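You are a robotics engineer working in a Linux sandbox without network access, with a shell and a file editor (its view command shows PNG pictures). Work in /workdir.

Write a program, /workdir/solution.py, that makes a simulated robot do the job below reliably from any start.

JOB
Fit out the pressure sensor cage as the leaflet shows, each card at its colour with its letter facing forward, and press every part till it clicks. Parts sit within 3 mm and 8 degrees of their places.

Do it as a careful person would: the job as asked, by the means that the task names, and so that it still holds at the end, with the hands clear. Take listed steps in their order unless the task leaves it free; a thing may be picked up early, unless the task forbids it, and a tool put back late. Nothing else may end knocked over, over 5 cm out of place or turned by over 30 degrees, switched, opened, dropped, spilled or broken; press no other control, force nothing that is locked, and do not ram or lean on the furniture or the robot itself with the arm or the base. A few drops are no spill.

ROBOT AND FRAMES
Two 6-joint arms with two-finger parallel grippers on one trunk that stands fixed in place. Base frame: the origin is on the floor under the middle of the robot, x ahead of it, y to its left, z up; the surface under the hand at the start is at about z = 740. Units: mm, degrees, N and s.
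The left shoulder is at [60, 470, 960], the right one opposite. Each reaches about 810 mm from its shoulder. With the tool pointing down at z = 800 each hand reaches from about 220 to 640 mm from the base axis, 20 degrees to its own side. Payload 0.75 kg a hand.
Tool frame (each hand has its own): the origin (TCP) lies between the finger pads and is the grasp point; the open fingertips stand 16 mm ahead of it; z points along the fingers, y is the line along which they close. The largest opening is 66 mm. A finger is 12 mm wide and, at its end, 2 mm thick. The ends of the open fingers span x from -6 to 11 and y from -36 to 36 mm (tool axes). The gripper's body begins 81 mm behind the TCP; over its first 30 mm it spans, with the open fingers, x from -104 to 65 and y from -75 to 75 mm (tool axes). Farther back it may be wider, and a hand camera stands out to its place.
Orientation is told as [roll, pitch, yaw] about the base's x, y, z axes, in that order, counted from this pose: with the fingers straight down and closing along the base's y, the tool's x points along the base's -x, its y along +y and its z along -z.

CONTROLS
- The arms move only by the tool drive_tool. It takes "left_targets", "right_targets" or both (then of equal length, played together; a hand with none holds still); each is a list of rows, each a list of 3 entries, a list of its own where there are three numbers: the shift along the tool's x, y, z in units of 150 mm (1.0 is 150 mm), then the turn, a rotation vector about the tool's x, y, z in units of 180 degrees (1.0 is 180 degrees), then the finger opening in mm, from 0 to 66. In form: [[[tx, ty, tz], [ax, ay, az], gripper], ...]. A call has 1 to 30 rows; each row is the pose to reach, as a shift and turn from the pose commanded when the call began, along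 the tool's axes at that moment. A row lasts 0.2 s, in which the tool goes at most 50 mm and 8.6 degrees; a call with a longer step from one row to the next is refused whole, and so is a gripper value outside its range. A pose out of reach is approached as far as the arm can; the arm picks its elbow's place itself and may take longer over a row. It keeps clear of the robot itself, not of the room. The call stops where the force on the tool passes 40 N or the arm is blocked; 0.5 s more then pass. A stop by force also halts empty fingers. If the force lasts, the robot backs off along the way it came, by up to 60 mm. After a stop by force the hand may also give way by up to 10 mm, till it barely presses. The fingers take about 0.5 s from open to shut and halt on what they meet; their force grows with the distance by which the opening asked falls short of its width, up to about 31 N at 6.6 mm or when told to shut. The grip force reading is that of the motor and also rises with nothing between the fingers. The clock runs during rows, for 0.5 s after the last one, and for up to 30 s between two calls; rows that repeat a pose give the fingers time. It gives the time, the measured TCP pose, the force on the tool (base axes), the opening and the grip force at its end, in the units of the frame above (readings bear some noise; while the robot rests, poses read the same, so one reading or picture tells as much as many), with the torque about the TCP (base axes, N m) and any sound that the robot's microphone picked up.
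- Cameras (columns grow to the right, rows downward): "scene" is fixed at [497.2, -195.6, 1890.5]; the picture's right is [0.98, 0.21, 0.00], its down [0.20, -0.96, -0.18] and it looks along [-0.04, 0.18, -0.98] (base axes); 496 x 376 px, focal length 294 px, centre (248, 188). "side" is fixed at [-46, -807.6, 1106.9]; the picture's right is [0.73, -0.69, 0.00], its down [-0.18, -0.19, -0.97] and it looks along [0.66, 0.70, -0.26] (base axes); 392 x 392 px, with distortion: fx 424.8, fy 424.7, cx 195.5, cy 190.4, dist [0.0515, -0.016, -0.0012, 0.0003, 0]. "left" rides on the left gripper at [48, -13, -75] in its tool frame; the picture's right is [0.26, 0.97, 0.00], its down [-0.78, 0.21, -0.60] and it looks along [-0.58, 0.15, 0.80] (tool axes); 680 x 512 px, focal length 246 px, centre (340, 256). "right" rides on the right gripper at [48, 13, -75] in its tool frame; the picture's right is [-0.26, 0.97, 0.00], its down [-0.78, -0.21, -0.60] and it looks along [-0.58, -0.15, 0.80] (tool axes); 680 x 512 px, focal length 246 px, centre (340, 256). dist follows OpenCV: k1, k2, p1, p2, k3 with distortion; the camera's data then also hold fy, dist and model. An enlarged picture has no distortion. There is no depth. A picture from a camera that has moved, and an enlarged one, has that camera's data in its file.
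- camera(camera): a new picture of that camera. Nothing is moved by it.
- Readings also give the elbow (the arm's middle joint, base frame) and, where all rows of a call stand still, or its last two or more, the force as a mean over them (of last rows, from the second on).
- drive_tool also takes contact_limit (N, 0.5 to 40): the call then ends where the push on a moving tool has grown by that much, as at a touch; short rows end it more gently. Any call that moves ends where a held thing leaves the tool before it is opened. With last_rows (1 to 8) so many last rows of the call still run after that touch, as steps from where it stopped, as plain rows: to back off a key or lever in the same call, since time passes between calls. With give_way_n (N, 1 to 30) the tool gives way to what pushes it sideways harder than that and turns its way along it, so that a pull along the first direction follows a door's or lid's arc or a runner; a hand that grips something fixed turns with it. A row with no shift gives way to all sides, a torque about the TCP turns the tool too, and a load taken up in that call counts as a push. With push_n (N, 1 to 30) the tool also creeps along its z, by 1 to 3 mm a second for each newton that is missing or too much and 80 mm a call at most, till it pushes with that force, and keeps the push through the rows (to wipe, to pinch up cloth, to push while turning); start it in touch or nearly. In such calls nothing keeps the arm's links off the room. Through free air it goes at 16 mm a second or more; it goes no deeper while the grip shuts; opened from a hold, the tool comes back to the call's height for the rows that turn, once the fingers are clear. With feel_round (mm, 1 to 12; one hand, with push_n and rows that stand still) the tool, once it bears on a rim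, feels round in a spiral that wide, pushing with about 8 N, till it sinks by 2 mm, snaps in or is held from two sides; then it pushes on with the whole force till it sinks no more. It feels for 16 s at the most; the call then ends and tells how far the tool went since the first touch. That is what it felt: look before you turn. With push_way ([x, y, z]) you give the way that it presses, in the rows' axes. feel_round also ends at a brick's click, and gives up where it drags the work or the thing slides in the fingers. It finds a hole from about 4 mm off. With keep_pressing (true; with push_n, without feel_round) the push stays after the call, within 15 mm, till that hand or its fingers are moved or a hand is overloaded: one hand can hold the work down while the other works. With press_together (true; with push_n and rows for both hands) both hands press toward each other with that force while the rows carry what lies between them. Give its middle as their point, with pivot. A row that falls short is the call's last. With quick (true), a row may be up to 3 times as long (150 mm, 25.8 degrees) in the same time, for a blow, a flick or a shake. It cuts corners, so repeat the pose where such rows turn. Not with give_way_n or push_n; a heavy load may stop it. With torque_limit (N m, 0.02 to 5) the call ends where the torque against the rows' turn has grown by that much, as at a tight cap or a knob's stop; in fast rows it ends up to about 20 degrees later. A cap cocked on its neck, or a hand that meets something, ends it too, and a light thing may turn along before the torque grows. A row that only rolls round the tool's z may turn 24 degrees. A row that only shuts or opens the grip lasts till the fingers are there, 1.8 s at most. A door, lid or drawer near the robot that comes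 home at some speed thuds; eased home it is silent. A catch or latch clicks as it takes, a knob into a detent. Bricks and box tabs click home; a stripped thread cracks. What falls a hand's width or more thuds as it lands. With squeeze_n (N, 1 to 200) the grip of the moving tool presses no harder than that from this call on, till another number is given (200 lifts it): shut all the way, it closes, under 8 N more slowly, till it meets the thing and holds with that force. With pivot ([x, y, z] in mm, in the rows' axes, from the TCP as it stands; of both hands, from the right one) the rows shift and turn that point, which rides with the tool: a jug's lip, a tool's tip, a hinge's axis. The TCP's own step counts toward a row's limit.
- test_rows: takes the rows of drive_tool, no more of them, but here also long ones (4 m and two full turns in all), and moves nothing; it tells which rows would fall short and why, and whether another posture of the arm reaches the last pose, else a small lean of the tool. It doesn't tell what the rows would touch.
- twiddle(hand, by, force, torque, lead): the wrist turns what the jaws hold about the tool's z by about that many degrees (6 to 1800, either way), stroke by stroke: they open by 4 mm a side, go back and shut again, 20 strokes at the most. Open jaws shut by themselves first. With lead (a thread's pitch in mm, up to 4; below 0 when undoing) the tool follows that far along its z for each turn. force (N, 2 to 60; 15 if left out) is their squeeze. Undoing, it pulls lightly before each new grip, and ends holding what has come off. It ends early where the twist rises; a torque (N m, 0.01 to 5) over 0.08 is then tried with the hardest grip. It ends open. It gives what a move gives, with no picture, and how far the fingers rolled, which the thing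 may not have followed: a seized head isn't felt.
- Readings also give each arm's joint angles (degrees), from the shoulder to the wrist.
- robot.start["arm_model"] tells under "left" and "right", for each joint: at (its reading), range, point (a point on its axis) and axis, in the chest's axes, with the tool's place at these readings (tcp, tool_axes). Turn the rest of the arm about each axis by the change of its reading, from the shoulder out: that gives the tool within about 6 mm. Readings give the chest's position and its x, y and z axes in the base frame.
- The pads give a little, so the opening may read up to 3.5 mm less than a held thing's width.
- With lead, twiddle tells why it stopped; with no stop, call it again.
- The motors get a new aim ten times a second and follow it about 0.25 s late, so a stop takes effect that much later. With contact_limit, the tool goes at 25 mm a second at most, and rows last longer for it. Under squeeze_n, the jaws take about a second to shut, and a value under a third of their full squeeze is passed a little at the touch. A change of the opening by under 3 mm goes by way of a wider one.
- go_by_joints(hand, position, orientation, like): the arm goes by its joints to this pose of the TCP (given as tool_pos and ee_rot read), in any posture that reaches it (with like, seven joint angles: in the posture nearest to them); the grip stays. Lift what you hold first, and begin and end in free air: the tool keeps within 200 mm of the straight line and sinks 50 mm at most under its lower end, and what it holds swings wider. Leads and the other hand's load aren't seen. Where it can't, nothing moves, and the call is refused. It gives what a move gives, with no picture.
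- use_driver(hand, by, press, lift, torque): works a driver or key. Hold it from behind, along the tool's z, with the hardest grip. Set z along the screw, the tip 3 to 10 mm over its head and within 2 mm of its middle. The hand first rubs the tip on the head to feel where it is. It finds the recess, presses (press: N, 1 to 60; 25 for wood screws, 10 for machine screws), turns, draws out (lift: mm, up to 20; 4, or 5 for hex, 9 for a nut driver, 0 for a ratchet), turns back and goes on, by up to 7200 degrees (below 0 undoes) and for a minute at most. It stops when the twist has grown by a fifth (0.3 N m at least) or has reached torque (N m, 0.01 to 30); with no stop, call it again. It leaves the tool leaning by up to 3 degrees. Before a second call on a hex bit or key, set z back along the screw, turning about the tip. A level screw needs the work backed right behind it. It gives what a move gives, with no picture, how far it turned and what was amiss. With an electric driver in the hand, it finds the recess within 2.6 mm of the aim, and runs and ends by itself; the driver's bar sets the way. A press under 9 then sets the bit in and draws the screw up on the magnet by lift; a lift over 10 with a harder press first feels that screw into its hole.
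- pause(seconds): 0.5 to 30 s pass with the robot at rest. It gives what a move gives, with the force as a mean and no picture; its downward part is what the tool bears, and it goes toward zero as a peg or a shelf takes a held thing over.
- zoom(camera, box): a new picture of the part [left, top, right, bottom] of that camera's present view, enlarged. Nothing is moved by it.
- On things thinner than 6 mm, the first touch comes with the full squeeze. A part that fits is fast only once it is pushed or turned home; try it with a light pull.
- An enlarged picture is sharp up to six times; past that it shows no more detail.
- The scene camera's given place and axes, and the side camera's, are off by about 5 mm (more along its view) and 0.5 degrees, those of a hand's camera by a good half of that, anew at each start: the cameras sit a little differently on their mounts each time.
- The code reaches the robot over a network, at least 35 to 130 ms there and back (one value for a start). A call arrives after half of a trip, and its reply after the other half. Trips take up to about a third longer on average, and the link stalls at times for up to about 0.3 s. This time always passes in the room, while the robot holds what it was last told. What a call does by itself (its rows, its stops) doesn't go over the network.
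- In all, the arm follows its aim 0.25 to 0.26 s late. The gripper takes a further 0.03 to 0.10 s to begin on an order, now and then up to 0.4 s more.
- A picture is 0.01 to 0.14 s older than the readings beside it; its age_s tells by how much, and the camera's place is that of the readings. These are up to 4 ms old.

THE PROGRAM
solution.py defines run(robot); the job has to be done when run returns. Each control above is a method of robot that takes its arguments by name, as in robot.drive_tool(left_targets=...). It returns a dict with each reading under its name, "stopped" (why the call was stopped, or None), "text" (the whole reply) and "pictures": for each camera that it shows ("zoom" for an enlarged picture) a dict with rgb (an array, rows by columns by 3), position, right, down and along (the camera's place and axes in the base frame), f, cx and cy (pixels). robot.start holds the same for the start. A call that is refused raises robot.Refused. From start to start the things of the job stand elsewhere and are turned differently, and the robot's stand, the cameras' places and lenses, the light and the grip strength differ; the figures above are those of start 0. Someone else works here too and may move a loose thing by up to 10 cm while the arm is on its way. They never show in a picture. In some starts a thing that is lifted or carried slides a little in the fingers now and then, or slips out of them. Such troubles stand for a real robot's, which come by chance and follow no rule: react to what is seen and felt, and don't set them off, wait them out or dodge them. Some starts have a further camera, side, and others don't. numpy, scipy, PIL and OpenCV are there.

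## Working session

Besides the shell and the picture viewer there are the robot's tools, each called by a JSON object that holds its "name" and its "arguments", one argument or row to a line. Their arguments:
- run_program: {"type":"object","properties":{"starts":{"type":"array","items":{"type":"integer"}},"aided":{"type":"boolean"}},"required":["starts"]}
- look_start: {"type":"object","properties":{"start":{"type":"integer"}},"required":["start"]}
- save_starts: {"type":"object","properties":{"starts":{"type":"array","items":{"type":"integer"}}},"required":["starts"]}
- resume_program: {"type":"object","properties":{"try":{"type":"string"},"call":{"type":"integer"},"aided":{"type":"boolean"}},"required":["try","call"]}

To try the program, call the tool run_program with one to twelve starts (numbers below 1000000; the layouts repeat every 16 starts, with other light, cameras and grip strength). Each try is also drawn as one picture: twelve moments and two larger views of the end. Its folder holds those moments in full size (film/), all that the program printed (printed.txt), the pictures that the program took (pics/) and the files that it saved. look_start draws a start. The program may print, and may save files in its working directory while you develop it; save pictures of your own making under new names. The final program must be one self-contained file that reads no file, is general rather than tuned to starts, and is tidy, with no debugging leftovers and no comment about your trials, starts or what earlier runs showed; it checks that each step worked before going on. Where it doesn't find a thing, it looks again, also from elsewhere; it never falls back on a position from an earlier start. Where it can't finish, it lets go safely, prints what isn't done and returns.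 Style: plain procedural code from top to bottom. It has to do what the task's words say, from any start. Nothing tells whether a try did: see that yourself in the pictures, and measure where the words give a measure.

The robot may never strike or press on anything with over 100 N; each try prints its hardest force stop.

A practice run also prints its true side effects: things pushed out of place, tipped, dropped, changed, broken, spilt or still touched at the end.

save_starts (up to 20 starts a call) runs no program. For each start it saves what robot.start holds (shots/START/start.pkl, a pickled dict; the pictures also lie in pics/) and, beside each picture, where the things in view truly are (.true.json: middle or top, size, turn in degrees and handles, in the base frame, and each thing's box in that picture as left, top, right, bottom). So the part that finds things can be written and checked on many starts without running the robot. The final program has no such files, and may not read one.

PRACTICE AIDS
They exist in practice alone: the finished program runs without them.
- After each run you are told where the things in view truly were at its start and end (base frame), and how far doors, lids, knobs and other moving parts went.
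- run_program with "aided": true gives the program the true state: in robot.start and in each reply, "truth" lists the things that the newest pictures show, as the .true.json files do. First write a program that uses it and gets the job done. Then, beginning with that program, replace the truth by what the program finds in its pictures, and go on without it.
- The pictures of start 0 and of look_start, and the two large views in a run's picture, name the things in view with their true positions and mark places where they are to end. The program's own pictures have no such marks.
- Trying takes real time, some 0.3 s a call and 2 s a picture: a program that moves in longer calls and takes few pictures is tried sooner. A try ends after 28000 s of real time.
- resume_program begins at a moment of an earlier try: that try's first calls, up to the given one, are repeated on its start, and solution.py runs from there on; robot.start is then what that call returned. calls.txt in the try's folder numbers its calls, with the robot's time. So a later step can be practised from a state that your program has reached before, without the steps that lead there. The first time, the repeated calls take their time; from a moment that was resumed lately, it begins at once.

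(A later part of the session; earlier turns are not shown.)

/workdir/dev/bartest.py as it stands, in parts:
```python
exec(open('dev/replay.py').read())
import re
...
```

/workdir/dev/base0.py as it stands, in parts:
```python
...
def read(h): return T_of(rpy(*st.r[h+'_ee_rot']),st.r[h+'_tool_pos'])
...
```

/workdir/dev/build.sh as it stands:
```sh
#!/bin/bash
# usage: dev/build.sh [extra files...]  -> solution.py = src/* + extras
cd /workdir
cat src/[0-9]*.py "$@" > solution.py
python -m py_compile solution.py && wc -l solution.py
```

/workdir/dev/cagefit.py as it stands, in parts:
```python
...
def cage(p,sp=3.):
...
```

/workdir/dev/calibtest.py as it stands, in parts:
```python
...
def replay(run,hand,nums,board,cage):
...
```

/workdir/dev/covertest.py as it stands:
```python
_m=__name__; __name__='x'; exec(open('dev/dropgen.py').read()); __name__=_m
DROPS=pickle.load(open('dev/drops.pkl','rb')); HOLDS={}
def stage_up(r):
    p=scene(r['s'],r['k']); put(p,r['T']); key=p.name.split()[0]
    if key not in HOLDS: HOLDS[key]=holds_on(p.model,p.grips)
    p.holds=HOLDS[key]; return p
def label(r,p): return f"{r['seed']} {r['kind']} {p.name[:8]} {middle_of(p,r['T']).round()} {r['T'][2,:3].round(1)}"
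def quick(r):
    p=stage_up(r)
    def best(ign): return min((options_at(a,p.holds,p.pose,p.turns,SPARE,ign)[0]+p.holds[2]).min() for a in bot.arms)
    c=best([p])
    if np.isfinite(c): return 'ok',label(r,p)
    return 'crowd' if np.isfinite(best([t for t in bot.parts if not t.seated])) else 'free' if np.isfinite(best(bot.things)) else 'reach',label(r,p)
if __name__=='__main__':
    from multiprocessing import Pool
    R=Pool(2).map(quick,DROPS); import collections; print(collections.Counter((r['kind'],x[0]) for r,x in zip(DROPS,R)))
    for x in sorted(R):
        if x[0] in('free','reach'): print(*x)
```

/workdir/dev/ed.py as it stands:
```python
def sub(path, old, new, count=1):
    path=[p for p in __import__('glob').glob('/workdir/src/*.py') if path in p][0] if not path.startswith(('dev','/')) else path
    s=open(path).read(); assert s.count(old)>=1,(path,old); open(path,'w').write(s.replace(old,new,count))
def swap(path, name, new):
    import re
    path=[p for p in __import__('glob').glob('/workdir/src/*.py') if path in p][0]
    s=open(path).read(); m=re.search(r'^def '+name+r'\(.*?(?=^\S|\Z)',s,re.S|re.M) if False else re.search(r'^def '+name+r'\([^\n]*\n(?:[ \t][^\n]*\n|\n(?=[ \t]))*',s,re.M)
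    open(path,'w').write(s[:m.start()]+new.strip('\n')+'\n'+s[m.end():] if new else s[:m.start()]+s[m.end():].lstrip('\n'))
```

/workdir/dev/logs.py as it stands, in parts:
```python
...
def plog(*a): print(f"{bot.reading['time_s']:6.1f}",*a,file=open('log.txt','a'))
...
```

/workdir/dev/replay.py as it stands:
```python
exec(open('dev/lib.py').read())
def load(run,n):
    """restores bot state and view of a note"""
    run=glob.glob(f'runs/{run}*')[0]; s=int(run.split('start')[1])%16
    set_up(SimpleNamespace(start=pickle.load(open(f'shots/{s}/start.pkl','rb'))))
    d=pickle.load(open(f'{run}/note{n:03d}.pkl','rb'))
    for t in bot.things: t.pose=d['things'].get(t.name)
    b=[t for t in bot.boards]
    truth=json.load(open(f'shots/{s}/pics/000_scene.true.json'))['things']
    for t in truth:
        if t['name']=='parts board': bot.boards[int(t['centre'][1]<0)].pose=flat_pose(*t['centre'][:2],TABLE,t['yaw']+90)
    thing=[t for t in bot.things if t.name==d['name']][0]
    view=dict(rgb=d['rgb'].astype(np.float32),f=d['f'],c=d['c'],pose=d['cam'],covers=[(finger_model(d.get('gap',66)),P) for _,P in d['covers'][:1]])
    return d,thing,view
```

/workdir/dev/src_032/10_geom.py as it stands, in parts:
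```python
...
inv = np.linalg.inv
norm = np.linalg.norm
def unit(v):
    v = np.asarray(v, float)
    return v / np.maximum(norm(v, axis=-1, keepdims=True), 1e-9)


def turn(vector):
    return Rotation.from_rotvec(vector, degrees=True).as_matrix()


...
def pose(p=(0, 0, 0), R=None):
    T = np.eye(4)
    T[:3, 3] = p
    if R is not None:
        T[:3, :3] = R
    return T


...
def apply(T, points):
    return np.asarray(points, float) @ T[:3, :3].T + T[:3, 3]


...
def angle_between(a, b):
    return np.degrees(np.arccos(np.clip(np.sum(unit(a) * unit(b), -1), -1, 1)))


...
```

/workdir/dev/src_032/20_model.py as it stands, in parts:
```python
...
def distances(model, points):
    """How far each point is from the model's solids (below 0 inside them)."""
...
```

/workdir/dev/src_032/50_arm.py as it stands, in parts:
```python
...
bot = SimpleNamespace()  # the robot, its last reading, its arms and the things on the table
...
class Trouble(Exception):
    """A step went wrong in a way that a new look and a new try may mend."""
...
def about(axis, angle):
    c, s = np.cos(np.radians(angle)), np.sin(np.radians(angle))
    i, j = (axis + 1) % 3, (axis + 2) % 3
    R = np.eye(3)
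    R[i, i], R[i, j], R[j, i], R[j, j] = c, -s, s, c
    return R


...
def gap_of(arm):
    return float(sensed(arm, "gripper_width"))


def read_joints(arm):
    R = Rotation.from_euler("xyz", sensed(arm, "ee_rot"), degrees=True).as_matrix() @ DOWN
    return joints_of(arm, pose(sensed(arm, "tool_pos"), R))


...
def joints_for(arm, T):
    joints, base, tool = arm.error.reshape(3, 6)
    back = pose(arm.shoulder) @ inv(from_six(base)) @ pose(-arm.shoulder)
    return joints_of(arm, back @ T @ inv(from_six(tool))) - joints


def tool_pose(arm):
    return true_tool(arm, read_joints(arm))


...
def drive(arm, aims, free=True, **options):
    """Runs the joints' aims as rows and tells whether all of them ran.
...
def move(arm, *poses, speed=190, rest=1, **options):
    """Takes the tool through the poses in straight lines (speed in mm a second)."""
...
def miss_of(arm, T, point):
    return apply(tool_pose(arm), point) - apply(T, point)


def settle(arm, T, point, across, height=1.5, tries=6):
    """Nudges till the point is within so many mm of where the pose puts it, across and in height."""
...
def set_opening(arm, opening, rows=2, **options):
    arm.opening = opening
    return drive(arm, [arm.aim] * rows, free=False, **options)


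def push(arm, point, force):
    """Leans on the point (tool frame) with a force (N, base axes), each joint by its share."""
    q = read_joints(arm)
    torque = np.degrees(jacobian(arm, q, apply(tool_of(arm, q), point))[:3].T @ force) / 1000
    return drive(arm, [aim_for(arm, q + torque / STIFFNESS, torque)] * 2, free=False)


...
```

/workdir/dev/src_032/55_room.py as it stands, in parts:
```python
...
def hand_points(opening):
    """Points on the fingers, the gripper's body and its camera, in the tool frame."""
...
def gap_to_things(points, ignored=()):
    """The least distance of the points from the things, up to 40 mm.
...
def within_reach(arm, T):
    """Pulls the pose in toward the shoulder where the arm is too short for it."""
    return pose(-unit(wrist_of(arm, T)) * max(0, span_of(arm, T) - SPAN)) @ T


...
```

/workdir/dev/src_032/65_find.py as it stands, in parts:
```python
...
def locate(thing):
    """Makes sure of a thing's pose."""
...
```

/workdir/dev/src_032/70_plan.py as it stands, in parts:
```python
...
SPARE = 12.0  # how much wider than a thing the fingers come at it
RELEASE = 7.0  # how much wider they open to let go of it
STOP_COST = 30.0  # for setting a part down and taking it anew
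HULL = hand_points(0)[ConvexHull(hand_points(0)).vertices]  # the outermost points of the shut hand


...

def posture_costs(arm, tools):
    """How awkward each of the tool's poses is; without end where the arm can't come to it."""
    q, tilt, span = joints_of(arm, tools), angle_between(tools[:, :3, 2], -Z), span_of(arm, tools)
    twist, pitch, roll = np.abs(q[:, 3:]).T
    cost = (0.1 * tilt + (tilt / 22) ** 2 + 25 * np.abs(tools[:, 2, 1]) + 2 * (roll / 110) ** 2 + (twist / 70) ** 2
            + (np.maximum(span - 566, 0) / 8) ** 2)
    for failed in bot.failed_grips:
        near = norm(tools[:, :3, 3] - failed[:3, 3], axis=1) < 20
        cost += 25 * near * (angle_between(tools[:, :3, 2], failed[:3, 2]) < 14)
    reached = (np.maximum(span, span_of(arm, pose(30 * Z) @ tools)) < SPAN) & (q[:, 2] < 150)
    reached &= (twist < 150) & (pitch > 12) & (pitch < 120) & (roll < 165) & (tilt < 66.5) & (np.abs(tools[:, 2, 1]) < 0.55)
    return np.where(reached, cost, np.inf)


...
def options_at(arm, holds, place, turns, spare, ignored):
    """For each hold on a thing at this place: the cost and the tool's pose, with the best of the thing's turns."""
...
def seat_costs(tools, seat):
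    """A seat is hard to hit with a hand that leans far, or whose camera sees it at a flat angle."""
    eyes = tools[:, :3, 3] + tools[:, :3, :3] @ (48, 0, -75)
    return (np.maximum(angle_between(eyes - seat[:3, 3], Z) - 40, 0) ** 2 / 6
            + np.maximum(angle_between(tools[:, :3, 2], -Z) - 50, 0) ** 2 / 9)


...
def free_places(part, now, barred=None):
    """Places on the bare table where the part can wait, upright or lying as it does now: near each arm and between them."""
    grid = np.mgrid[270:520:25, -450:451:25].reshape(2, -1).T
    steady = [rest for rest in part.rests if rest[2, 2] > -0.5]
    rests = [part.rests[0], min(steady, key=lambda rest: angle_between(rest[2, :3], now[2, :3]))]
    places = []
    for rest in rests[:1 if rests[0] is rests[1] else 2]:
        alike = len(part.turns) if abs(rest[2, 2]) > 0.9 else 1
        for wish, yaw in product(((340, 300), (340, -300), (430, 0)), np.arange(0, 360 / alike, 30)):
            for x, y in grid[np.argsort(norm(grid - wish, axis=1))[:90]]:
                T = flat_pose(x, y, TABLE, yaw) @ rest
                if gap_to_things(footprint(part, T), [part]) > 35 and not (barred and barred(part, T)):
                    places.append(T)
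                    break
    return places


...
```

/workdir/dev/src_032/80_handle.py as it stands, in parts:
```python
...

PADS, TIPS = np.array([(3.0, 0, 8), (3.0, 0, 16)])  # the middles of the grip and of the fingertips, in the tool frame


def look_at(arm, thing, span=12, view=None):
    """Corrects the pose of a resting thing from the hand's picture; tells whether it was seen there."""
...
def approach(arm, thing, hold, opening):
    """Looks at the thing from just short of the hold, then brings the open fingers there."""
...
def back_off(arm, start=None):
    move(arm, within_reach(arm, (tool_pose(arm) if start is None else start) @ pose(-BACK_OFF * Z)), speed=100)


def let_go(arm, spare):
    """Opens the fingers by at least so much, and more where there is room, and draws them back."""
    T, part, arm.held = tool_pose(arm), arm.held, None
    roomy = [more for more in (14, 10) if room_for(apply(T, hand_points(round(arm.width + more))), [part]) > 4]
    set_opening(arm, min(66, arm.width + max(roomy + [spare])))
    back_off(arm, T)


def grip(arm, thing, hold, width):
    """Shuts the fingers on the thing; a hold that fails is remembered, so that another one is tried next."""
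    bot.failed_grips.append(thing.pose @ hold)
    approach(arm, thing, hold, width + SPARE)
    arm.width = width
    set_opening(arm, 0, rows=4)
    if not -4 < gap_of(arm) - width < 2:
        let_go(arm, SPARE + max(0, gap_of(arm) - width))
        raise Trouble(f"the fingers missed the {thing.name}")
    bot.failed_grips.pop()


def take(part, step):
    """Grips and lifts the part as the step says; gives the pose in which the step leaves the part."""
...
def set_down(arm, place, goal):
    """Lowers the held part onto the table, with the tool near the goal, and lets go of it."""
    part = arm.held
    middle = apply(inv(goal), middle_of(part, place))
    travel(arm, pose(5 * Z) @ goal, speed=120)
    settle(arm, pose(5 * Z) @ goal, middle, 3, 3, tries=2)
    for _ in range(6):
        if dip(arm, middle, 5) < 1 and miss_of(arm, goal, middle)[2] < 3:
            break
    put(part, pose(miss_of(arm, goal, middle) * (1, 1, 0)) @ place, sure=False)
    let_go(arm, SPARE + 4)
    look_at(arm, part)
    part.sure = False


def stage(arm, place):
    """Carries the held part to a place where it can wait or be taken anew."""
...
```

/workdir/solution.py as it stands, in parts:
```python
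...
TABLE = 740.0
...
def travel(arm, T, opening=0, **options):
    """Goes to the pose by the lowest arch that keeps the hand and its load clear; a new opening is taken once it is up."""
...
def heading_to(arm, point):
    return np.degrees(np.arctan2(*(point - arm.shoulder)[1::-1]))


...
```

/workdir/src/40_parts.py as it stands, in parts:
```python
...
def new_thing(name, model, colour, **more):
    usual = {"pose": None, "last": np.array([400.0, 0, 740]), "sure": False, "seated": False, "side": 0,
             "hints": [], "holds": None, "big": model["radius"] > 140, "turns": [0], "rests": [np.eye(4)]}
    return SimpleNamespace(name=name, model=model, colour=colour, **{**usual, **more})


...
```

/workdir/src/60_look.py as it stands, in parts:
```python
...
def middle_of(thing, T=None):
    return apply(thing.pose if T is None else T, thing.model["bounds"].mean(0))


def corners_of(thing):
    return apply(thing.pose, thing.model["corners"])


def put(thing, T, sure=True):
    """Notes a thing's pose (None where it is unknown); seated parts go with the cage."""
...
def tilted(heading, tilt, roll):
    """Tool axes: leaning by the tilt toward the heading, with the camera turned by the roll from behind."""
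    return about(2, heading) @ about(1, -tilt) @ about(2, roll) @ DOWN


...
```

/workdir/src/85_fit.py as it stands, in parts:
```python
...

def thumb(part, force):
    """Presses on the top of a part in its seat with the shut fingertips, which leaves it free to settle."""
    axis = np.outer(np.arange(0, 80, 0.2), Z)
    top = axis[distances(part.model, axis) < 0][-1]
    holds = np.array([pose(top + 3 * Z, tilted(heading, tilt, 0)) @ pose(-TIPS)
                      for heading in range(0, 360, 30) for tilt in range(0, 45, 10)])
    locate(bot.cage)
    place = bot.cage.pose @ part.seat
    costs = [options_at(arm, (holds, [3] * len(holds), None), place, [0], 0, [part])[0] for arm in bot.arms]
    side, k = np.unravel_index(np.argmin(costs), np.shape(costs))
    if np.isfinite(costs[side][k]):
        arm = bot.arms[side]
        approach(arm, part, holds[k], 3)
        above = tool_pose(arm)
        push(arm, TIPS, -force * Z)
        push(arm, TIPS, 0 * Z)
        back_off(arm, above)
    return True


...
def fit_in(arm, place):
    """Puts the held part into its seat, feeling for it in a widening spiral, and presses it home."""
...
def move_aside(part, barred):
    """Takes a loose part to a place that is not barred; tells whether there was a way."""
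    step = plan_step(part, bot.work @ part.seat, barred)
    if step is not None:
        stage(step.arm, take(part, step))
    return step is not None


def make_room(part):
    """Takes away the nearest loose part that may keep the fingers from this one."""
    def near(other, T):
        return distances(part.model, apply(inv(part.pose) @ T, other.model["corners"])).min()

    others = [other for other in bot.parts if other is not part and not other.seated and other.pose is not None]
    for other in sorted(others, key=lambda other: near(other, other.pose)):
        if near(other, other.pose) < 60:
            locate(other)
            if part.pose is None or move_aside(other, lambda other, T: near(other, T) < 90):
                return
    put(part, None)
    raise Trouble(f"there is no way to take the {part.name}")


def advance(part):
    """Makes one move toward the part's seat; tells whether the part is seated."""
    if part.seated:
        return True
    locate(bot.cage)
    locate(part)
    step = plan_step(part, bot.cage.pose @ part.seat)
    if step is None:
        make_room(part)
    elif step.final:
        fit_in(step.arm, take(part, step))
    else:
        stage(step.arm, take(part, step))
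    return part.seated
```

```bash
cd /workdir; export OMP_NUM_THREADS=1
python - <<'E'
exec(open('dev/ed.py').read())
sub('70_','STOP_COST = 30.0  # for setting a part down and taking it anew\n','STOP_COST = 30.0  # for setting a part down and taking it anew\nMAKESHIFT = 100.0  # the cost of a hold that is only good for moving a part to a better place\n')
swap('70_','holds_on','''
def holds_on(model, grips, step=5, skews=(0 * X,)):
    """Every way to hold the model: the tool's poses in its frame, the widths and the costs."""
    holds = []
    for (centre, axis, width, cost), side, angle, skew in product(grips, (1, -1), range(-180, 180, step), skews):
        along, slant = turn(axis * angle) @ (X if axis[2] else -Z), np.radians(norm(skew))
        R = np.c_[np.cross(side * axis, along), side * axis, along] @ turn(skew)
        across = width / np.cos(slant) + 12 * np.tan(slant)
        for depth, extra in ((8, 0), (5, 3), (2.5, 7), (0, 20))[:3 + (cost >= MAKESHIFT)]:
            T = pose(centre - R @ (3, 0, 16 - depth), R)
            if distances(model, apply(T, hand_points(round(across + 4)))).min() > 1.5:
                holds.append((T, across, cost + extra + norm(skew)))
    return [np.array(column) for column in zip(*holds)]


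def makeshift_holds(model):
    """Holds from end to end, across each tube and all over each box, also with the fingers askew."""
    middle, sizes = model["bounds"].mean(0), np.ptp(model["bounds"], axis=0)
    grips = [(middle, Z, sizes[2])] + [((x, y, (z0 + z1) / 2), Y, 2 * r) for x, y, z0, z1, r, *_ in model["tubes"]]
    for (low, high, _), axis in product(model["boxes"], (X, Y, Z)):
        counts = 3 + ((high - low) * (1 - axis) / 17).astype(int)
        centres = product(*(np.linspace(*ends)[1:-1] for ends in zip(low, high, counts)))
        grips += [(centre, axis, (high - low) @ axis) for centre in centres]
    grips = [(centre, axis, width, MAKESHIFT + 0.3 * norm(centre - middle)) for centre, axis, width in grips if width < 46]
    return holds_on(model, grips, 10, (0 * X, 13 * X, -13 * X, 18 * Z, -18 * Z))
''')
swap('70_','plan_step','''
def cheapest_step(part, holds, goal, barred):
    """The first move on the cheapest way to the goal: the arm, the hold, its width and both tool poses."""
    def options(place, spare):
        both = [options_at(arm, holds, place, part.turns, spare, [part]) for arm in bot.arms]
        return [np.concatenate(column) for column in zip(*both)]

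    def ambiguous(place):  # which end of the terminal block has the screws shows only when it stands
        return part.name == "terminal block" and place[2, 2] < 0.8

    own, direct = np.tile(holds[2], len(bot.arms)), np.inf if barred or ambiguous(part.pose) else 0
    (taking, tools), places, ends = options(part.pose, SPARE), [goal], [options(goal, RELEASE)]
    if not np.isfinite(taking).any():
        return None
    ends[0][0] += np.where(own < MAKESHIFT, seat_costs(ends[0][1], goal), np.inf)
    totals = (taking + own + ends[0][0] + direct)[None]
    if totals.min() > STOP_COST + 12:
        places += free_places(part, part.pose, barred)
        ends += [options(place, SPARE) for place in places[1:]]
        costs = np.array([end[0] for end in ends])
        steps = np.array([np.min(costs + own + row, axis=1) for row in costs]) + STOP_COST
        steps[[ambiguous(place) for place in places], 0] = np.inf
        onward = np.min(steps + np.r_[0, steps[1:, 0]], axis=1)[1:]
        totals = taking + own + costs + np.r_[direct, np.minimum(onward, 999) if barred else onward][:, None]
    place, k = np.unravel_index(totals.argmin(), totals.shape)
    if not np.isfinite(totals[place, k]):
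        return None
    arm, hold = divmod(k, len(holds[0]))
    return SimpleNamespace(arm=bot.arms[arm], hold=holds[0][hold], width=holds[1][hold], final=place == 0,
                           start=tools[k], end=ends[place][1][k], cost=totals[place, k])


def taking_costs(part, holds, place):
    return holds[2] + np.min([options_at(arm, holds, place, part.turns, SPARE, [part])[0] for arm in bot.arms], axis=0)


def plan_step(part, goal, barred=None):
    """The next move toward the goal, by a makeshift hold where the usual ones give no way; None where there is none.

    With barred (a test of a place), the move only takes the part to a place that is not barred.
    """
    part.holds = part.holds or holds_on(part.model, part.grips)
    step = cheapest_step(part, part.holds, goal, barred)
    if step is None:
        part.makeshifts = part.makeshifts or makeshift_holds(part.model)
        best = np.argsort(taking_costs(part, part.makeshifts, part.pose))[:150]
        holds = [np.concatenate([usual, more[best]]) for usual, more in zip(part.holds, part.makeshifts)]
        step = cheapest_step(part, holds, goal, barred)
    return step
''')
sub('40_','"hints": [], "holds": None, "big"','"hints": [], "holds": None, "makeshifts": None, "big"')
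sub('80_','''    arm.width = width
    set_opening(arm, 0, rows=4)
    if not -4 < gap_of(arm) - width < 2:
        let_go(arm, SPARE + max(0, gap_of(arm) - width))
''','''    set_opening(arm, 0, rows=4)
    arm.width = min(width, gap_of(arm) + 4)
    if not 0.7 * width - 1.5 < gap_of(arm) < width + 2:
        let_go(arm, SPARE + max(width, gap_of(arm)) - arm.width)
''')
E
cat > dev/t1.py <<'E'
_m0=__name__; __name__='x'; exec(open('dev/covertest.py').read()); __name__=_m0
MS={}
def full(r):
    kind,lab=quick(r)
    if kind=='ok': return None
    p=stage_up(r); key=p.name.split()[0]; t=time.time(); p.makeshifts=MS.get(key)
    st=plan_step(p,bot.cage.pose@p.seat); MS[key]=p.makeshifts
    if st is None: return f'{kind} {lab} NONE takeable {np.isfinite(taking_costs(p,p.makeshifts,p.pose)).sum()} ({time.time()-t:.0f}s)'
    return f'{kind} {lab} {st.arm.name} c{st.cost:.0f} w{st.width:.1f} t{angle_between(st.start[:3,2],-Z):.0f} ({time.time()-t:.0f}s, {len(p.makeshifts[0])})'
from multiprocessing import Pool
for x in Pool(2).imap(full,DROPS):
    if x: print(x,flush=True)
E
time timeout 560 python dev/t1.py
```

```text
free 36 slip green ca [396.  14. 769.] [ 0.7  0.2 -0.7] NONE takeable 1 (40s)
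free 62 slip filter o [ 409. -109.  750.] [ 0.2 -1.   0. ] NONE takeable 580 (31s)
free 95 slip filter o [367. -46. 828.] [ 0.6 -0.8  0.1] NONE takeable 858 (75s)
free 125 slip green ca [427.  61. 759.] [ 0.4  0.9 -0.3] left c240 w26.0 t17 (15s, 10561)
free 131 slip filter o [385. -50. 784.] [ 0.7 -0.6 -0.5] NONE takeable 114 (58s)
free 137 slip filter o [402.  25. 751.] [-0.3  1.  -0. ] left c175 w6.9 t50 (28s, 4562)
reach 141 slip yellow c [620. 208. 763.] [ 0.7  0.6 -0.4] NONE takeable 0 (18s)
reach 144 slip terminal [ 741. -294.  748.] [ 0. -1.  0.] NONE takeable 0 (4s)
free 182 slip filter o [ 402. -120.  752.] [ 0.9 -0.1  0.3] NONE takeable 188 (28s)
reach 183 slip yellow c [600. 217. 810.] [ 0.6  0.3 -0.8] left c271 w47.9 t59 (31s, 10561)
crowd 207 slip green ca [544. 142. 749.] [ 0. -1. -0.] NONE takeable 0 (18s)
free 210 slip filter o [364.  -4. 828.] [ 1.   0.2 -0. ] NONE takeable 1364 (59s)
free 211 slip filter o [401.  38. 752.] [0.9 0.2 0.3] NONE takeable 22 (23s)
free 215 slip terminal [ 413. -163.  748.] [-0.  1. -0.] right c249 w35.7 t0 (17s, 8872)
reach 221 move filter o [ 747. -104.  757.] [ 0. -0.  1.] NONE takeable 0 (2s)
free 226 slip terminal [284.  11. 774.] [-0.4 -0.9 -0.2] left c234 w35.7 t13 (23s, 8872)
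free 268 slip filter o [ 402. -140.  752.] [-0.5  0.8  0.3] right c193 w6.9 t20 (31s, 4562)
reach 275 move terminal [ 862. -342.  758.] [-0. -0.  1.] NONE takeable 0 (2s)
reach 317 move terminal [ 839. -353.  758.] [-0. -0.  1.] NONE takeable 0 (3s)
reach 321 slip terminal [412.  85. 755.] [ 0.5  0.9 -0. ] left c217 w35.6 t32 (14s, 8872)
crowd 327 move yellow c [550. 425. 749.] [-0. -1. -0.] left c216 w44.0 t19 (16s, 10561)
free 362 slip filter o [402. -75. 750.] [ 1.  -0.2  0. ] NONE takeable 24 (27s)
crowd 375 slip filter o [ 464. -397.  750.] [ 0.9  0.5 -0. ] NONE takeable 838 (10s)
free 381 slip fuse car [ 404. -125.  749.] [-0.7  0.7  0. ] right c198 w39.6 t3 (51s, 3112)
reach 397 slip black ca [634. 114. 753.] [ 0.  1. -0.] NONE takeable 0 (11s)
real	7m1.021s
user	13m30.515s
sys	0m1.066s
```

```bash
cd /workdir; export OMP_NUM_THREADS=1; cat > dev/t2.py <<'E'
_m0=__name__; __name__='x'; exec(open('dev/covertest.py').read()); __name__=_m0
r=[r for r in DROPS if r['seed']==62][0]; p=stage_up(r); t=time.time(); M=makeshift_holds(p.model); print(time.time()-t); c=taking_costs(p,M,p.pose); print(time.time()-t); best=np.argsort(c)[:150]
print(np.unique(M[1][best].round(1),return_counts=True),c[best][[0,-1]])
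H=[m[best] for m in M]
P=free_places(p,p.pose); print(len(P),time.time()-t)
for T in P[::4]: print(T[:3,3],T[2,:3],np.isfinite(taking_costs(p,H,T)).sum(),np.isfinite(taking_costs(p,p.holds,T)).sum())
print(np.isfinite(taking_costs(p,p.holds,bot.cage.pose@p.seat)).sum(), r['s'],r['k'])
E
python dev/t2.py
```

```text
4.76578164100647
13.997568845748901
(array([ 6.9,  9.9, 20. , 39. ]), array([  6,   2,   2, 140])) [117.39 134.5 ]
3 13.999737977981567
[345. 300. 740.] [0. 0. 1.] 0 124
162 2 8
```

```bash
cd /workdir; export OMP_NUM_THREADS=1
python - <<'E'
exec(open('dev/ed.py').read())
sub('70_','''    steady = [rest for rest in part.rests if rest[2, 2] > -0.5]
    rests = [part.rests[0], min(steady, key=lambda rest: angle_between(rest[2, :3], now[2, :3]))]
''','''    steady, ups = [rest for rest in part.rests if rest[2, 2] > -0.5], [now[2, :3] @ about(2, spin) for spin in part.turns]
    rests = [part.rests[0], min(steady, key=lambda rest: angle_between(rest[2, :3], ups).min())]
''')
E
python - <<'E'
s=open('dev/t1.py').read().replace("Pool(2).imap(full,DROPS)","Pool(2).imap(full,[r for r in DROPS if r['seed'] in(36,62,95,131,182,210,211,362,375,137,268)])"); open('dev/t1.py','w').write(s)
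E
time timeout 560 python dev/t1.py
```

```text
free 36 slip green ca [396.  14. 769.] [ 0.7  0.2 -0.7] NONE takeable 1 (38s)
free 62 slip filter o [ 409. -109.  750.] [ 0.2 -1.   0. ] right c183 w6.9 t10 (32s, 4562)
free 95 slip filter o [367. -46. 828.] [ 0.6 -0.8  0.1] left c225 w37.0 t23 (47s, 4562)
free 131 slip filter o [385. -50. 784.] [ 0.7 -0.6 -0.5] right c225 w13.1 t27 (42s, 4562)
free 137 slip filter o [402.  25. 751.] [-0.3  1.  -0. ] left c175 w6.9 t50 (24s, 4562)
free 182 slip filter o [ 402. -120.  752.] [ 0.9 -0.1  0.3] right c209 w33.4 t20 (29s, 4562)
free 210 slip filter o [364.  -4. 828.] [ 1.   0.2 -0. ] right c179 w33.4 t4 (41s, 4562)
free 211 slip filter o [401.  38. 752.] [0.9 0.2 0.3] left c223 w21.0 t31 (20s, 4562)
free 268 slip filter o [ 402. -140.  752.] [-0.5  0.8  0.3] right c193 w6.9 t20 (26s, 4562)
free 362 slip filter o [402. -75. 750.] [ 1.  -0.2  0. ] right c228 w39.0 t15 (23s, 4562)
crowd 375 slip filter o [ 464. -397.  750.] [ 0.9  0.5 -0. ] right c183 w6.9 t20 (21s, 4562)
real	3m5.112s
user	5m59.447s
sys	0m0.325s
```

```bash
cd /workdir; export OMP_NUM_THREADS=1
python - <<'E'
exec(open('dev/ed.py').read())
sub('70_','''def posture_costs(arm, tools):''','''def touch_holds(part, place):
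    """Poses of the shut fingertips just over the middle of a part at this place, given like holds."""
    line = middle_of(part, place) + np.outer(np.arange(0, 110, 0.2), Z)
    top = line[distances(part.model, apply(inv(place), line)) < 0][-1]
    holds = [inv(place) @ pose(top + (2.5 + 6 * np.sin(np.radians(tilt))) * Z, tilted(heading, tilt, 0)) @ pose(-TIPS)
             for heading in range(0, 360, 30) for tilt in range(0, 65, 10)]
    return np.array(holds), np.full(len(holds), 3), None


def posture_costs(arm, tools):''')
sub('80_','''
PADS, TIPS = np.array([(3.0, 0, 8), (3.0, 0, 16)])  # the middles of the grip and of the fingertips, in the tool frame

''','')
sub('70_','''HULL = ''','''PADS, TIPS = np.array([(3.0, 0, 8), (3.0, 0, 16)])  # the middles of the grip and of the fingertips, in the tool frame
HULL = ''')
swap('85_','thumb','''
def thumb(part, force):
    """Presses on the top of a part in its seat with the shut fingertips, which leaves it free to settle."""
    locate(bot.cage)
    place = bot.cage.pose @ part.seat
    holds = touch_holds(part, place)
    costs = [options_at(arm, holds, place, [0], 0, [part])[0] for arm in bot.arms]
    side, k = np.unravel_index(np.argmin(costs), np.shape(costs))
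    if np.isfinite(costs[side][k]):
        arm = bot.arms[side]
        approach(arm, part, holds[0][k], 3)
        above = tool_pose(arm)
        push(arm, TIPS, -force * Z)
        push(arm, TIPS, 0 * Z)
        back_off(arm, above)
    return True
''')
swap('85_','make_room','''
def make_room(part):
    """Takes away the nearest loose part that may keep the fingers from this one; tells whether there was a way."""
    def near(other, T):
        return distances(part.model, apply(inv(part.pose) @ T, other.model["corners"])).min()

    others = [other for other in bot.parts if other is not part and not other.seated and other.pose is not None]
    for other in sorted(others, key=lambda other: near(other, other.pose)):
        if near(other, other.pose) < 60:
            locate(other)
            if part.pose is None or move_aside(other, lambda other, T: near(other, T) < 90):
                return True
    return False


def drag_options(part):
    """Ways to slide a part to where it is nearer and easier to take: the cost, the heading, the shift, the arm and its hold."""
    holds = touch_holds(part, part.pose)
    for arm, heading in product(bot.arms, range(0, 360, 30)):
        shift = 45 * about(2, heading)[:, 0]
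        place = pose(shift) @ part.pose
        costs = sum(options_at(arm, holds, T, [0], 0, [part])[0] for T in (part.pose, place))
        if np.isfinite(costs.min()):
            gap = min(gap_to_things(corners_of(part) + share * shift + Z, [part]) for share in (0.1, 0.3, 0.6, 1))
            cost = (costs.min() + min(taking_costs(part, part.holds, place).min(), 100) + 20 * max(-gap, 0)
                    + 0.5 * max(norm(middle_of(part, place) - arm.shoulder), 500) + 30 * part.drags.count(heading))
            yield cost, heading, shift, arm, holds[0][costs.argmin()]


def drag(part):
    """Slides a part that can't be taken, with the shut fingertips pressed on its top."""
    best = min(drag_options(part), key=lambda option: option[0], default=None)
    if best is None:
        put(part, None)
        raise Trouble(f"there is no way to take the {part.name}")
    _, heading, shift, arm, hold = best
    part.drags.append(heading)
    approach(arm, part, hold, 3)
    for force in (4, 5):
        push(arm, TIPS, -force * Z)
    start = tool_pose(arm)
    step = joints_for(arm, pose(shift) @ start) - read_joints(arm)
    drive(arm, list(np.linspace(arm.aim, arm.aim + step, 9)[1:]), free=False)
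    put(part, pose(0.7 * miss_of(arm, start, TIPS) * (1, 1, 0)) @ part.pose, sure=False)
    move(arm, within_reach(arm, pose(20 * Z) @ tool_pose(arm)), speed=60, rest=0)
''')
sub('85_','''    if step is None:
        make_room(part)
    elif step.final:
        fit_in(step.arm, take(part, step))
    else:
        stage(step.arm, take(part, step))
''','''    if step is not None and step.final:
        fit_in(step.arm, take(part, step))
    elif step is not None:
        stage(step.arm, take(part, step))
    elif not make_room(part):
        drag(part)
''')
sub('40_','"hints": [], "holds": None, "makeshifts": None, "big": model["radius"] > 140, "turns": [0], "rests": [np.eye(4)]}','"hints": [], "holds": None, "makeshifts": None, "drags": [], "big": model["radius"] > 140,\n             "turns": [0], "rests": [np.eye(4)]}')
E
sed -n 1,14p src/80_handle.py
cat > dev/t2.py <<'E'
_m0=__name__; __name__='x'; exec(open('dev/covertest.py').read()); exec(open('dev/replay.py').read().split('\n',1)[1]); __name__=_m0
def one(c):
    if isinstance(c,int): r=[r for r in DROPS if r['seed']==c][0]; p=stage_up(r)
    else:
        d,p,view=load(*c); put(p,d['T']); bot.work=bot.cage.pose
        for q in bot.parts:
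            if q.pose is not None and norm((q.pose-bot.cage.pose@q.seat)[:3,3])<1: q.seated=True
    out=f'{c} {p.name} {middle_of(p).round()} {p.pose[2,:3]}'
    for k in range(4):
        t=time.time(); st=plan_step(p,bot.cage.pose@p.seat)
        if st is not None: return out+f' -> {st.arm.name} c{st.cost:.0f} w{st.width:.1f} t{angle_between(st.start[:3,2],-Z):.0f} ({time.time()-t:.0f}s)'
        o=sorted(drag_options(p),key=lambda o:o[0])
        if not o: return out+' NO DRAG'
        out+=f' drag {[(int(x[0]),x[1]) for x in o[:3]]} t{angle_between((p.pose@o[0][4])[:3,2],-Z):.0f}'; put(p,pose(o[0][2])@p.pose); p.drags.append(o[0][1])
    return out
from multiprocessing import Pool
for x in Pool(2).imap(one,[('032_start80',52),('032_start82',139),36,141,144,207,397,221]): print(x,flush=True)
E
time python dev/t2.py; grep -n "lock bar" runs/032_start85/log.txt | grep "#" | tail -3 | cut -c1-150
```

```text
# ---------------------------------------------------------------- taking and setting down

def look_at(arm, thing, span=12, view=None):
    """Corrects the pose of a resting thing from the hand's picture; tells whether it was seen there."""
    view = view or hand_view(arm, corners_of(thing), span + 4)
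    if arm.held is not None:
        view = {**view, "covers": view["covers"] + [(arm.held.model, inv(arm.mount) @ arm.hold)]}
    round_part = len(thing.turns) > 2 and abs(thing.pose[2, 2]) > 0.9
    guesses = turned(thing, thing.pose, (0,) if round_part else (0, -4, 4, -8, 8))
    fit = fit_resting(view, thing, guesses, span, lean=1.5)
    if fit.share < 0.75:
        fit = likeliest([fit] + [refine(view, thing, T, 7, *((2, 1.5) if thing.big else (4, 4))) for T in (thing.pose, fit.pose)])
('032_start80', 52) black card [627. 215. 761.] [0.03 1.   0.02] -> left c150 w26.0 t12 (16s)
('032_start82', 139) fuse carrier [ 452. -218.  748.] [-1.  0. -0.] -> right c182 w34.0 t0 (49s)
36 green card [396.  14. 769.] [ 0.66  0.24 -0.72] drag [(304, 60), (315, 30), (324, 0)] t0 drag [(283, 90), (292, 120), (303, 30)] t0 drag [(263, 120), (264, 150), (289, 30)] t0 drag [(258, 150), (269, 30), (278, 0)] t0
141 yellow card [620. 208. 763.] [ 0.69  0.59 -0.41] drag [(409, 150), (444, 30), (457, 0)] t20 drag [(385, 180), (393, 210), (428, 0)] t0 -> left c266 w47.9 t43 (14s)
144 terminal block [ 741. -294.  748.] [ 0. -1.  0.] drag [(477, 240), (479, 270), (495, 90)] t40 -> right c210 w32.0 t40 (8s)
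207 green card [544. 142. 749.] [ 0. -1. -0.] drag [(325, 180), (334, 210), (347, 240)] t10 -> left c132 w44.0 t30 (14s)
397 black card [634. 114. 753.] [ 0.    1.   -0.01] drag [(441, 150), (444, 120), (445, 180)] t30 -> left c259 w47.9 t13 (17s)
221 filter of the red card [ 747. -104.  757.] [ 0. -0.  1.] NO DRAG
469: 633.5 #94 inspect lock bar share 0.87 moved [-0.4 -1.3  1.1 -0.3  3.9  0.3] at [275.3 -36.8 748.1] up -0.07
478: 650.9 #96 inspect lock bar share 0.83 moved [-0.4  4.2  3.1 -0.7  3.1  0.1] at [275.3 -31.2 750.1] up -0.06
486: 668.2 #98 inspect lock bar share 0.86 moved [-1.3 -5.8  1.1 -0.4  4.   0.2] at [274.5 -41.3 748.1] up -0.07
real	3m26.512s
user	6m20.308s
sys	0m0.376s
```

```bash
cd /workdir; export OMP_NUM_THREADS=1
python - <<'E'
exec(open('dev/ed.py').read())
sub('80_','setting down\n\ndef look_at','setting down\n\n\ndef look_at')
E
sed -i "s/for x in Pool(2).imap(one,.*/for x in Pool(2).imap(one,[('032_start85',98),('032_start85',94)]): print(x,flush=True)/" dev/t2.py; python dev/t2.py
cat > dev/exp11.py <<'E'

# experiment: parts are dropped on purpose, then dragged and taken with a makeshift hold
DROP=SimpleNamespace(rng=None,done=set(),todo=[],part=None)
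_line_up=line_up
def line_up(arm,spin):
    part=arm.held
    if DROP.rng is None: DROP.rng=np.random.RandomState(int(abs(bot.robot.start['left_tool_pos'][0]*10+bot.robot.start['right_tool_pos'][2]*100))%100000)
    if part.name not in DROP.done:
        DROP.done.add(part.name)
        if DROP.rng.rand()<.5:
            p=np.array([DROP.rng.uniform(400,500),np.sign(arm.shoulder[1])*DROP.rng.uniform(215,260),TABLE+DROP.rng.uniform(95,125)])
            travel(arm,within_reach(arm,pose(p,tilted(heading_to(arm,p),DROP.rng.uniform(15,45),DROP.rng.uniform(-90,90)))))
            plog('DROP',part.name,(tool_pose(arm)@arm.hold)[:3,3].round()); DROP.todo=['drag','makeshift']; DROP.part=part
            set_opening(arm,arm.width+14); set_opening(arm,0,rows=4)
    return _line_up(arm,spin)
_options_at=options_at
def options_at(arm,holds,place,turns,spare,ignored):
    c,t=_options_at(arm,holds,place,turns,spare,ignored)
    if DROP.todo==['makeshift'] and place is DROP.part.pose and holds[2] is not None: c[holds[2]<MAKESHIFT+DROP.level]=np.inf
    return c,t
_take=take
def take(part,step):
    DROP.todo=[]; return _take(part,step)
_advance=advance
def advance(part):
    if DROP.todo[:1]==['drag']:
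        locate(part); a=part.pose; DROP.todo=['makeshift']; DROP.level=DROP.rng.choice([0,13,18]); drag(part); plog('DRAG',part.drags,'guess',(part.pose-a)[:3,3].round()); locate(part)
        plog('DRAGGED',part.name,(middle_of(part)-middle_of(part,a)).round(),'level',DROP.level)
    return _advance(part)
E
dev/build.sh dev/logs.py dev/exp11.py; python -c "import ast;ast.parse(open('solution.py').read())"
```

```text
('032_start85', 98) lock bar [291. -43. 747.] [-1.   -0.01 -0.07] drag [(417, 210), (422, 180), (430, 150)] t0 drag [(266, 270), (270, 240), (274, 150)] t0 drag [(266, 90), (270, 120), (270, 240)] t0 drag [(270, 240), (274, 150), (277, 180)] t0
('032_start85', 94) lock bar [292. -38. 747.] [-1.   -0.01 -0.07] drag [(438, 120), (439, 120), (499, 240)] t10 drag [(277, 240), (281, 150), (282, 210)] t0 drag [(266, 270), (277, 210), (278, 180)] t0 drag [(274, 90), (277, 150), (277, 180)] t0
2185 solution.py
```

```bash
cd /workdir; export OMP_NUM_THREADS=1
python - <<'E'
exec(open('dev/ed.py').read())
swap('85_','drag_options','''
def prospect(part, stroke):
    """What sliding the part by this stroke, once or again, promises: a low cost where it runs free and can then be taken."""
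    costs, jam = [], 0
    for count in range(1, 5):
        place = pose(count * stroke) @ part.pose
        corners = apply(place, part.model["corners"]) + Z
        jam = max([jam] + [-gap_to_things(corners - back * stroke, [part]) for back in (0, 0.3, 0.6, 0.9)])
        costs.append(min(taking_costs(part, part.holds, place).min(), 150) + 20 * jam + 12 * count)
    return min(costs) + 0.2 * min(norm(middle_of(part) + stroke - arm.shoulder) for arm in bot.arms)


def drag_options(part):
    """The ways to slide a part: the cost, the heading, the stroke, the arm and its hold."""
    holds = touch_holds(part, part.pose)
    for heading in range(0, 360, 30):
        stroke = 45 * about(2, heading)[:, 0]
        cost = prospect(part, stroke) + 50 * part.vain_drags.count(heading)
        for arm in bot.arms:
            costs = sum(options_at(arm, holds, T, [0], 0, [part])[0] for T in (part.pose, pose(stroke) @ part.pose))
            if np.isfinite(costs.min()):
                yield cost + costs.min(), heading, stroke, arm, holds[0][costs.argmin()]
''')
swap('85_','drag','''
def drag(part):
    """Slides a part that can't be taken, with the shut fingertips pressed on its top."""
    best = min(drag_options(part), key=lambda option: option[0], default=None)
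    if best is None:
        put(part, None)
        raise Trouble(f"there is no way to take the {part.name}")
    _, heading, stroke, arm, hold = best
    part.vain_drags.append(heading)
    approach(arm, part, hold, 3)
    for force in (4, 5):
        push(arm, TIPS, -force * Z)
    before, step = part.last, joints_for(arm, pose(stroke) @ tool_pose(arm)) - read_joints(arm)
    drive(arm, list(np.linspace(arm.aim, arm.aim + step, 9)[1:]), free=False)
    put(part, pose(0.6 * stroke) @ part.pose, sure=False)
    move(arm, within_reach(arm, pose(20 * Z) @ tool_pose(arm)), speed=60, rest=0)
    locate(part)
    if (part.last - before) @ unit(stroke) > 15:
        part.vain_drags.pop()
''')
sub('40_','"drags": []','"vain_drags": []')
sub('dev/t2.py','; p.drags.append(o[0][1])','')
sub('dev/t2.py','range(4)','range(6)')
sub('dev/t2.py',"[('032_start85',98),('032_start85',94)]","[('032_start85',98),36,141]")
sub('dev/exp11.py',"plog('DRAG',part.drags,'guess',(part.pose-a)[:3,3].round()); locate(part)","plog('DRAG',part.vain_drags)")
E
time python dev/t2.py; dev/build.sh dev/logs.py dev/exp11.py
```

```text
('032_start85', 98) lock bar [291. -43. 747.] [-1.   -0.01 -0.07] drag [(280, 210), (281, 210), (282, 180)] t0 drag [(120, 270), (123, 240), (128, 240)] t0 drag [(113, 270), (116, 240), (122, 210)] t0 drag [(107, 270), (110, 240), (115, 210)] t0 -> right c195 w25.4 t34 (17s)
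36 green card [396.  14. 769.] [ 0.66  0.24 -0.72] drag [(142, 60), (146, 30), (148, 60)] t0 drag [(130, 90), (134, 60), (138, 30)] t0 drag [(122, 120), (123, 150), (124, 90)] t0 drag [(114, 150), (114, 120), (116, 90)] t0 drag [(106, 120), (106, 150), (108, 90)] t0 drag [(98, 150), (98, 120), (100, 180)] t0
141 yellow card [620. 208. 763.] [ 0.69  0.59 -0.41] drag [(289, 150), (303, 30), (313, 0)] t20 drag [(277, 180), (297, 0), (298, 330)] t0 -> left c266 w47.9 t43 (14s)
2196 solution.py
real	5m5.671s
user	7m47.508s
sys	0m0.317s
```

{"name": "run_program", "arguments": {
  "starts": [96,97,99,100]
}}

```text
start 96: the program ran to its end; ended at 2107 s after 1263 calls; force stops 0; side effects: none; picture: runs/033_start96/film.png
truly, at the start (base frame, mm): sensor cage middle [584.0, 54.0, 766.0], turned -94.0 degrees; red sensor card middle [589.0, 413.0, 785.0], turned -90.0 degrees; yellow sensor card middle [590.0, 313.0, 785.0], turned -90.0 degrees; green sensor card middle [589.0, 463.0, 785.0], turned -90.0 degrees; blue sensor card middle [590.0, 363.0, 785.0], turned -90.0 degrees; black controller card middle [590.0, 261.0, 781.0], turned -90.0 degrees; lock bar middle [570.0, -440.0, 757.0], turned -12.0 degrees; line filter middle [401.0, -106.0, 757.0], turned 124.0 degrees; line filter middle [637.0, -343.0, 765.0], turned 154.0 degrees; line filter middle [475.0, -286.0, 765.0], turned -78.0 degrees; line filter middle [486.0, -244.0, 765.0], turned -40.0 degrees; terminal block middle [396.0, -316.0, 758.0], turned -170.0 degrees; fuse carrier middle [414.0, -57.0, 757.0], turned -111.0 degrees; parts board middle [578.0, -250.0, 753.0], turned -90.0 degrees
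truly, at the end (base frame, mm): sensor cage middle [583.0, 51.0, 766.0], turned -88.0 degrees; red sensor card middle [586.0, 121.0, 791.0], turned -89.0 degrees; yellow sensor card middle [587.0, 88.0, 791.0], turned -88.0 degrees; green sensor card middle [588.0, 55.0, 791.0], turned -88.0 degrees; blue sensor card middle [588.0, 23.0, 792.0], turned -88.0 degrees; black controller card middle [590.0, -14.0, 787.0], turned -88.0 degrees; lock bar middle [564.0, 51.0, 798.0], turned -89.0 degrees; line filter middle [600.0, 55.0, 837.0], turned 128.0 degrees; line filter middle [599.0, 89.0, 837.0], turned -146.0 degrees; line filter middle [598.0, 120.0, 837.0], turned 62.0 degrees; line filter middle [792.0, -133.0, 750.0], turned -160.0 degrees; terminal block middle [396.0, -316.0, 758.0], turned -170.0 degrees; fuse carrier middle [341.0, -250.0, 757.0], turned -100.0 degrees
Trouble: the filter of the blue card is not where it was.
Trouble: the yellow card slipped.
Trouble: the blue card slipped.
Trouble: the lock bar slipped.
Trouble: the lock bar slipped.
Trouble: the filter of the red card slipped.
Trouble: there is no way to take the filter of the blue card.
Trouble: there is no way to take the filter of the blue card.
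Trouble: there is no way to take the filter of the blue card.
Trouble: there is no way to take the filter of the blue card.
Trouble: there is no way to take the filter of the blue card.
Trouble: there is no way to take the filter of the blue card.
Trouble: there is no way to take the filter of the blue card.
Trouble: there is no way to take the filter of the blue card.
Trouble: there is no way to take the filter of the blue card.
Trouble: there is no way to take the filter of the blue card.
Trouble: there is no way to take the filter of the blue card.
Trouble: there is no way to take the filter of the blue card.
Not done: the filter of the blue card is not fitted; the terminal block is not fitted; the fuse carrier is not fitted.

start 97: the program ran to its end; ended at 1174 s after 744 calls; force stops 0; side effects: none; picture: runs/033_start97/film.png
truly, at the start (base frame, mm): sensor cage middle [585.0, -42.0, 766.0], turned -92.0 degrees; red sensor card middle [590.0, 317.0, 785.0], turned -89.0 degrees; yellow sensor card middle [592.0, 217.0, 785.0], turned -89.0 degrees; green sensor card middle [589.0, 367.0, 785.0], turned -89.0 degrees; blue sensor card middle [591.0, 267.0, 785.0], turned -89.0 degrees; black controller card middle [593.0, 165.0, 781.0], turned -89.0 degrees; lock bar middle [694.0, -410.0, 765.0], turned 105.0 degrees; line filter middle [482.0, -151.0, 757.0], turned -51.0 degrees; line filter middle [432.0, -296.0, 757.0], turned 179.0 degrees; line filter middle [355.0, -236.0, 757.0], turned -174.0 degrees; line filter middle [516.0, -528.0, 757.0], turned -25.0 degrees; terminal block middle [486.0, -330.0, 766.0], turned 169.0 degrees; fuse carrier middle [616.0, -297.0, 765.0], turned -31.0 degrees; parts board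 middle [578.0, -350.0, 753.0], turned -90.0 degrees; parts board middle [581.0, 267.0, 750.0], turned -89.0 degrees
truly, at the end (base frame, mm): sensor cage middle [586.0, -66.0, 766.0], turned -94.0 degrees; red sensor card middle [596.0, 3.0, 791.0], turned -94.0 degrees; yellow sensor card middle [594.0, -30.0, 791.0], turned -93.0 degrees; green sensor card middle [591.0, -63.0, 792.0], turned -94.0 degrees; blue sensor card middle [590.0, -96.0, 791.0], turned -94.0 degrees; black controller card middle [588.0, -132.0, 787.0], turned -93.0 degrees; lock bar middle [568.0, -65.0, 798.0], turned 87.0 degrees; line filter middle [608.0, 3.0, 837.0], turned -165.0 degrees; line filter middle [602.0, -64.0, 838.0], turned -140.0 degrees; line filter middle [606.0, -31.0, 837.0], turned -105.0 degrees; line filter middle [602.0, -96.0, 837.0], turned 46.0 degrees; terminal block middle [599.0, 53.0, 772.0], turned -93.0 degrees; fuse carrier middle [584.0, -186.0, 773.0], turned -100.0 degrees
Trouble: the green card slipped.
Trouble: the blue card slipped.
Trouble: the filter of the red card slipped.
Trouble: the fuse carrier slipped.
All parts are fitted and have clicked.

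start 99: the program ran to its end; ended at 2102 s after 1360 calls; force stops 0; side effects: none; picture: runs/033_start99/film.png
truly, at the start (base frame, mm): sensor cage middle [580.0, 55.0, 766.0], turned -86.0 degrees; red sensor card middle [579.0, 427.0, 785.0], turned -88.0 degrees; yellow sensor card middle [584.0, 327.0, 785.0], turned -88.0 degrees; green sensor card middle [577.0, 477.0, 785.0], turned -88.0 degrees; blue sensor card middle [581.0, 377.0, 785.0], turned -88.0 degrees; black controller card middle [586.0, 275.0, 781.0], turned -88.0 degrees; lock bar middle [548.0, -246.0, 765.0], turned -92.0 degrees; line filter middle [462.0, -194.0, 765.0], turned -9.0 degrees; line filter middle [480.0, -245.0, 765.0], turned -76.0 degrees; line filter middle [518.0, -412.0, 750.0], turned -169.0 degrees; line filter middle [733.0, -199.0, 757.0], turned 143.0 degrees; terminal block middle [469.0, -366.0, 766.0], turned 103.0 degrees; fuse carrier middle [696.0, -352.0, 765.0], turned 31.0 degrees; parts board middle [578.0, -250.0, 753.0], turned -90.0 degrees
truly, at the end (base frame, mm): sensor cage middle [585.0, 63.0, 766.0], turned -88.0 degrees; red sensor card middle [588.0, 132.0, 791.0], turned -88.0 degrees; yellow sensor card middle [589.0, 100.0, 791.0], turned -88.0 degrees; green sensor card middle [590.0, 66.0, 791.0], turned -88.0 degrees; blue sensor card middle [591.0, 34.0, 791.0], turned -88.0 degrees; black controller card middle [592.0, -3.0, 787.0], turned -88.0 degrees; lock bar middle [566.0, 62.0, 798.0], turned -88.0 degrees; line filter middle [602.0, 100.0, 837.0], turned 51.0 degrees; line filter middle [600.0, 132.0, 837.0], turned -133.0 degrees; line filter middle [602.0, 66.0, 837.0], turned 169.0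 degrees; line filter middle [603.0, 34.0, 837.0], turned -33.0 degrees; terminal block middle [587.0, 183.0, 772.0], turned 92.0 degrees; fuse carrier middle [594.0, -57.0, 773.0], turned 75.0 degrees
Trouble: the yellow card slipped.
Trouble: the yellow card does not come to rest over its seat.
Trouble: the black card slipped.
Trouble: the filter of the red card slipped.
Trouble: the filter of the yellow card slipped.
Trouble: the filter of the green card slipped.
Trouble: the terminal block slipped.
Trouble: the fuse carrier slipped.
All parts are fitted and have clicked.

start 100: the program ran to its end; ended at 1572 s after 963 calls; force stops 0; side effects: none; picture: runs/033_start100/film.png
truly, at the start (base frame, mm): sensor cage middle [583.0, 49.0, 766.0], turned -99.0 degrees; red sensor card middle [588.0, 420.0, 785.0], turned -90.0 degrees; yellow sensor card middle [588.0, 320.0, 785.0], turned -90.0 degrees; green sensor card middle [588.0, 470.0, 785.0], turned -90.0 degrees; blue sensor card middle [588.0, 370.0, 785.0], turned -90.0 degrees; black controller card middle [588.0, 268.0, 781.0], turned -90.0 degrees; lock bar middle [465.0, -332.0, 765.0], turned 167.0 degrees; line filter middle [531.0, -236.0, 765.0], turned -127.0 degrees; line filter middle [454.0, -48.0, 757.0], turned -118.0 degrees; line filter middle [621.0, -166.0, 765.0], turned -165.0 degrees; line filter middle [615.0, -367.0, 765.0], turned -72.0 degrees; terminal block middle [616.0, -215.0, 766.0], turned 28.0 degrees; fuse carrier middle [460.0, -387.0, 757.0], turned 123.0 degrees; parts board middle [573.0, -252.0, 753.0], turned -90.0 degrees; parts board middle [578.0, 370.0, 750.0], turned -90.0 degrees
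truly, at the end (base frame, mm): sensor cage middle [588.0, 42.0, 766.0], turned -87.0 degrees; red sensor card middle [590.0, 112.0, 791.0], turned -87.0 degrees; yellow sensor card middle [591.0, 79.0, 791.0], turned -87.0 degrees; green sensor card middle [593.0, 46.0, 791.0], turned -87.0 degrees; blue sensor card middle [595.0, 14.0, 791.0], turned -87.0 degrees; black controller card middle [597.0, -23.0, 787.0], turned -87.0 degrees; lock bar middle [569.0, 41.0, 798.0], turned -87.0 degrees; line filter middle [602.0, 113.0, 837.0], turned -17.0 degrees; line filter middle [607.0, 15.0, 837.0], turned 39.0 degrees; line filter middle [603.0, 80.0, 837.0], turned -139.0 degrees; line filter middle [605.0, 47.0, 837.0], turned -19.0 degrees; terminal block middle [587.0, 162.0, 772.0], turned 93.0 degrees; fuse carrier middle [599.0, -78.0, 773.0], turned -147.0 degrees
Trouble: the red card slipped.
Trouble: the yellow card slipped.
Trouble: the fingers did not get round the yellow card.
Trouble: the lock bar slipped.
Trouble: the filter of the red card slipped.
Trouble: the filter of the red card slipped.
Trouble: the filter of the red card has to be taken anew.
Trouble: the filter of the blue card slipped.
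All parts are fitted and have clicked.
```

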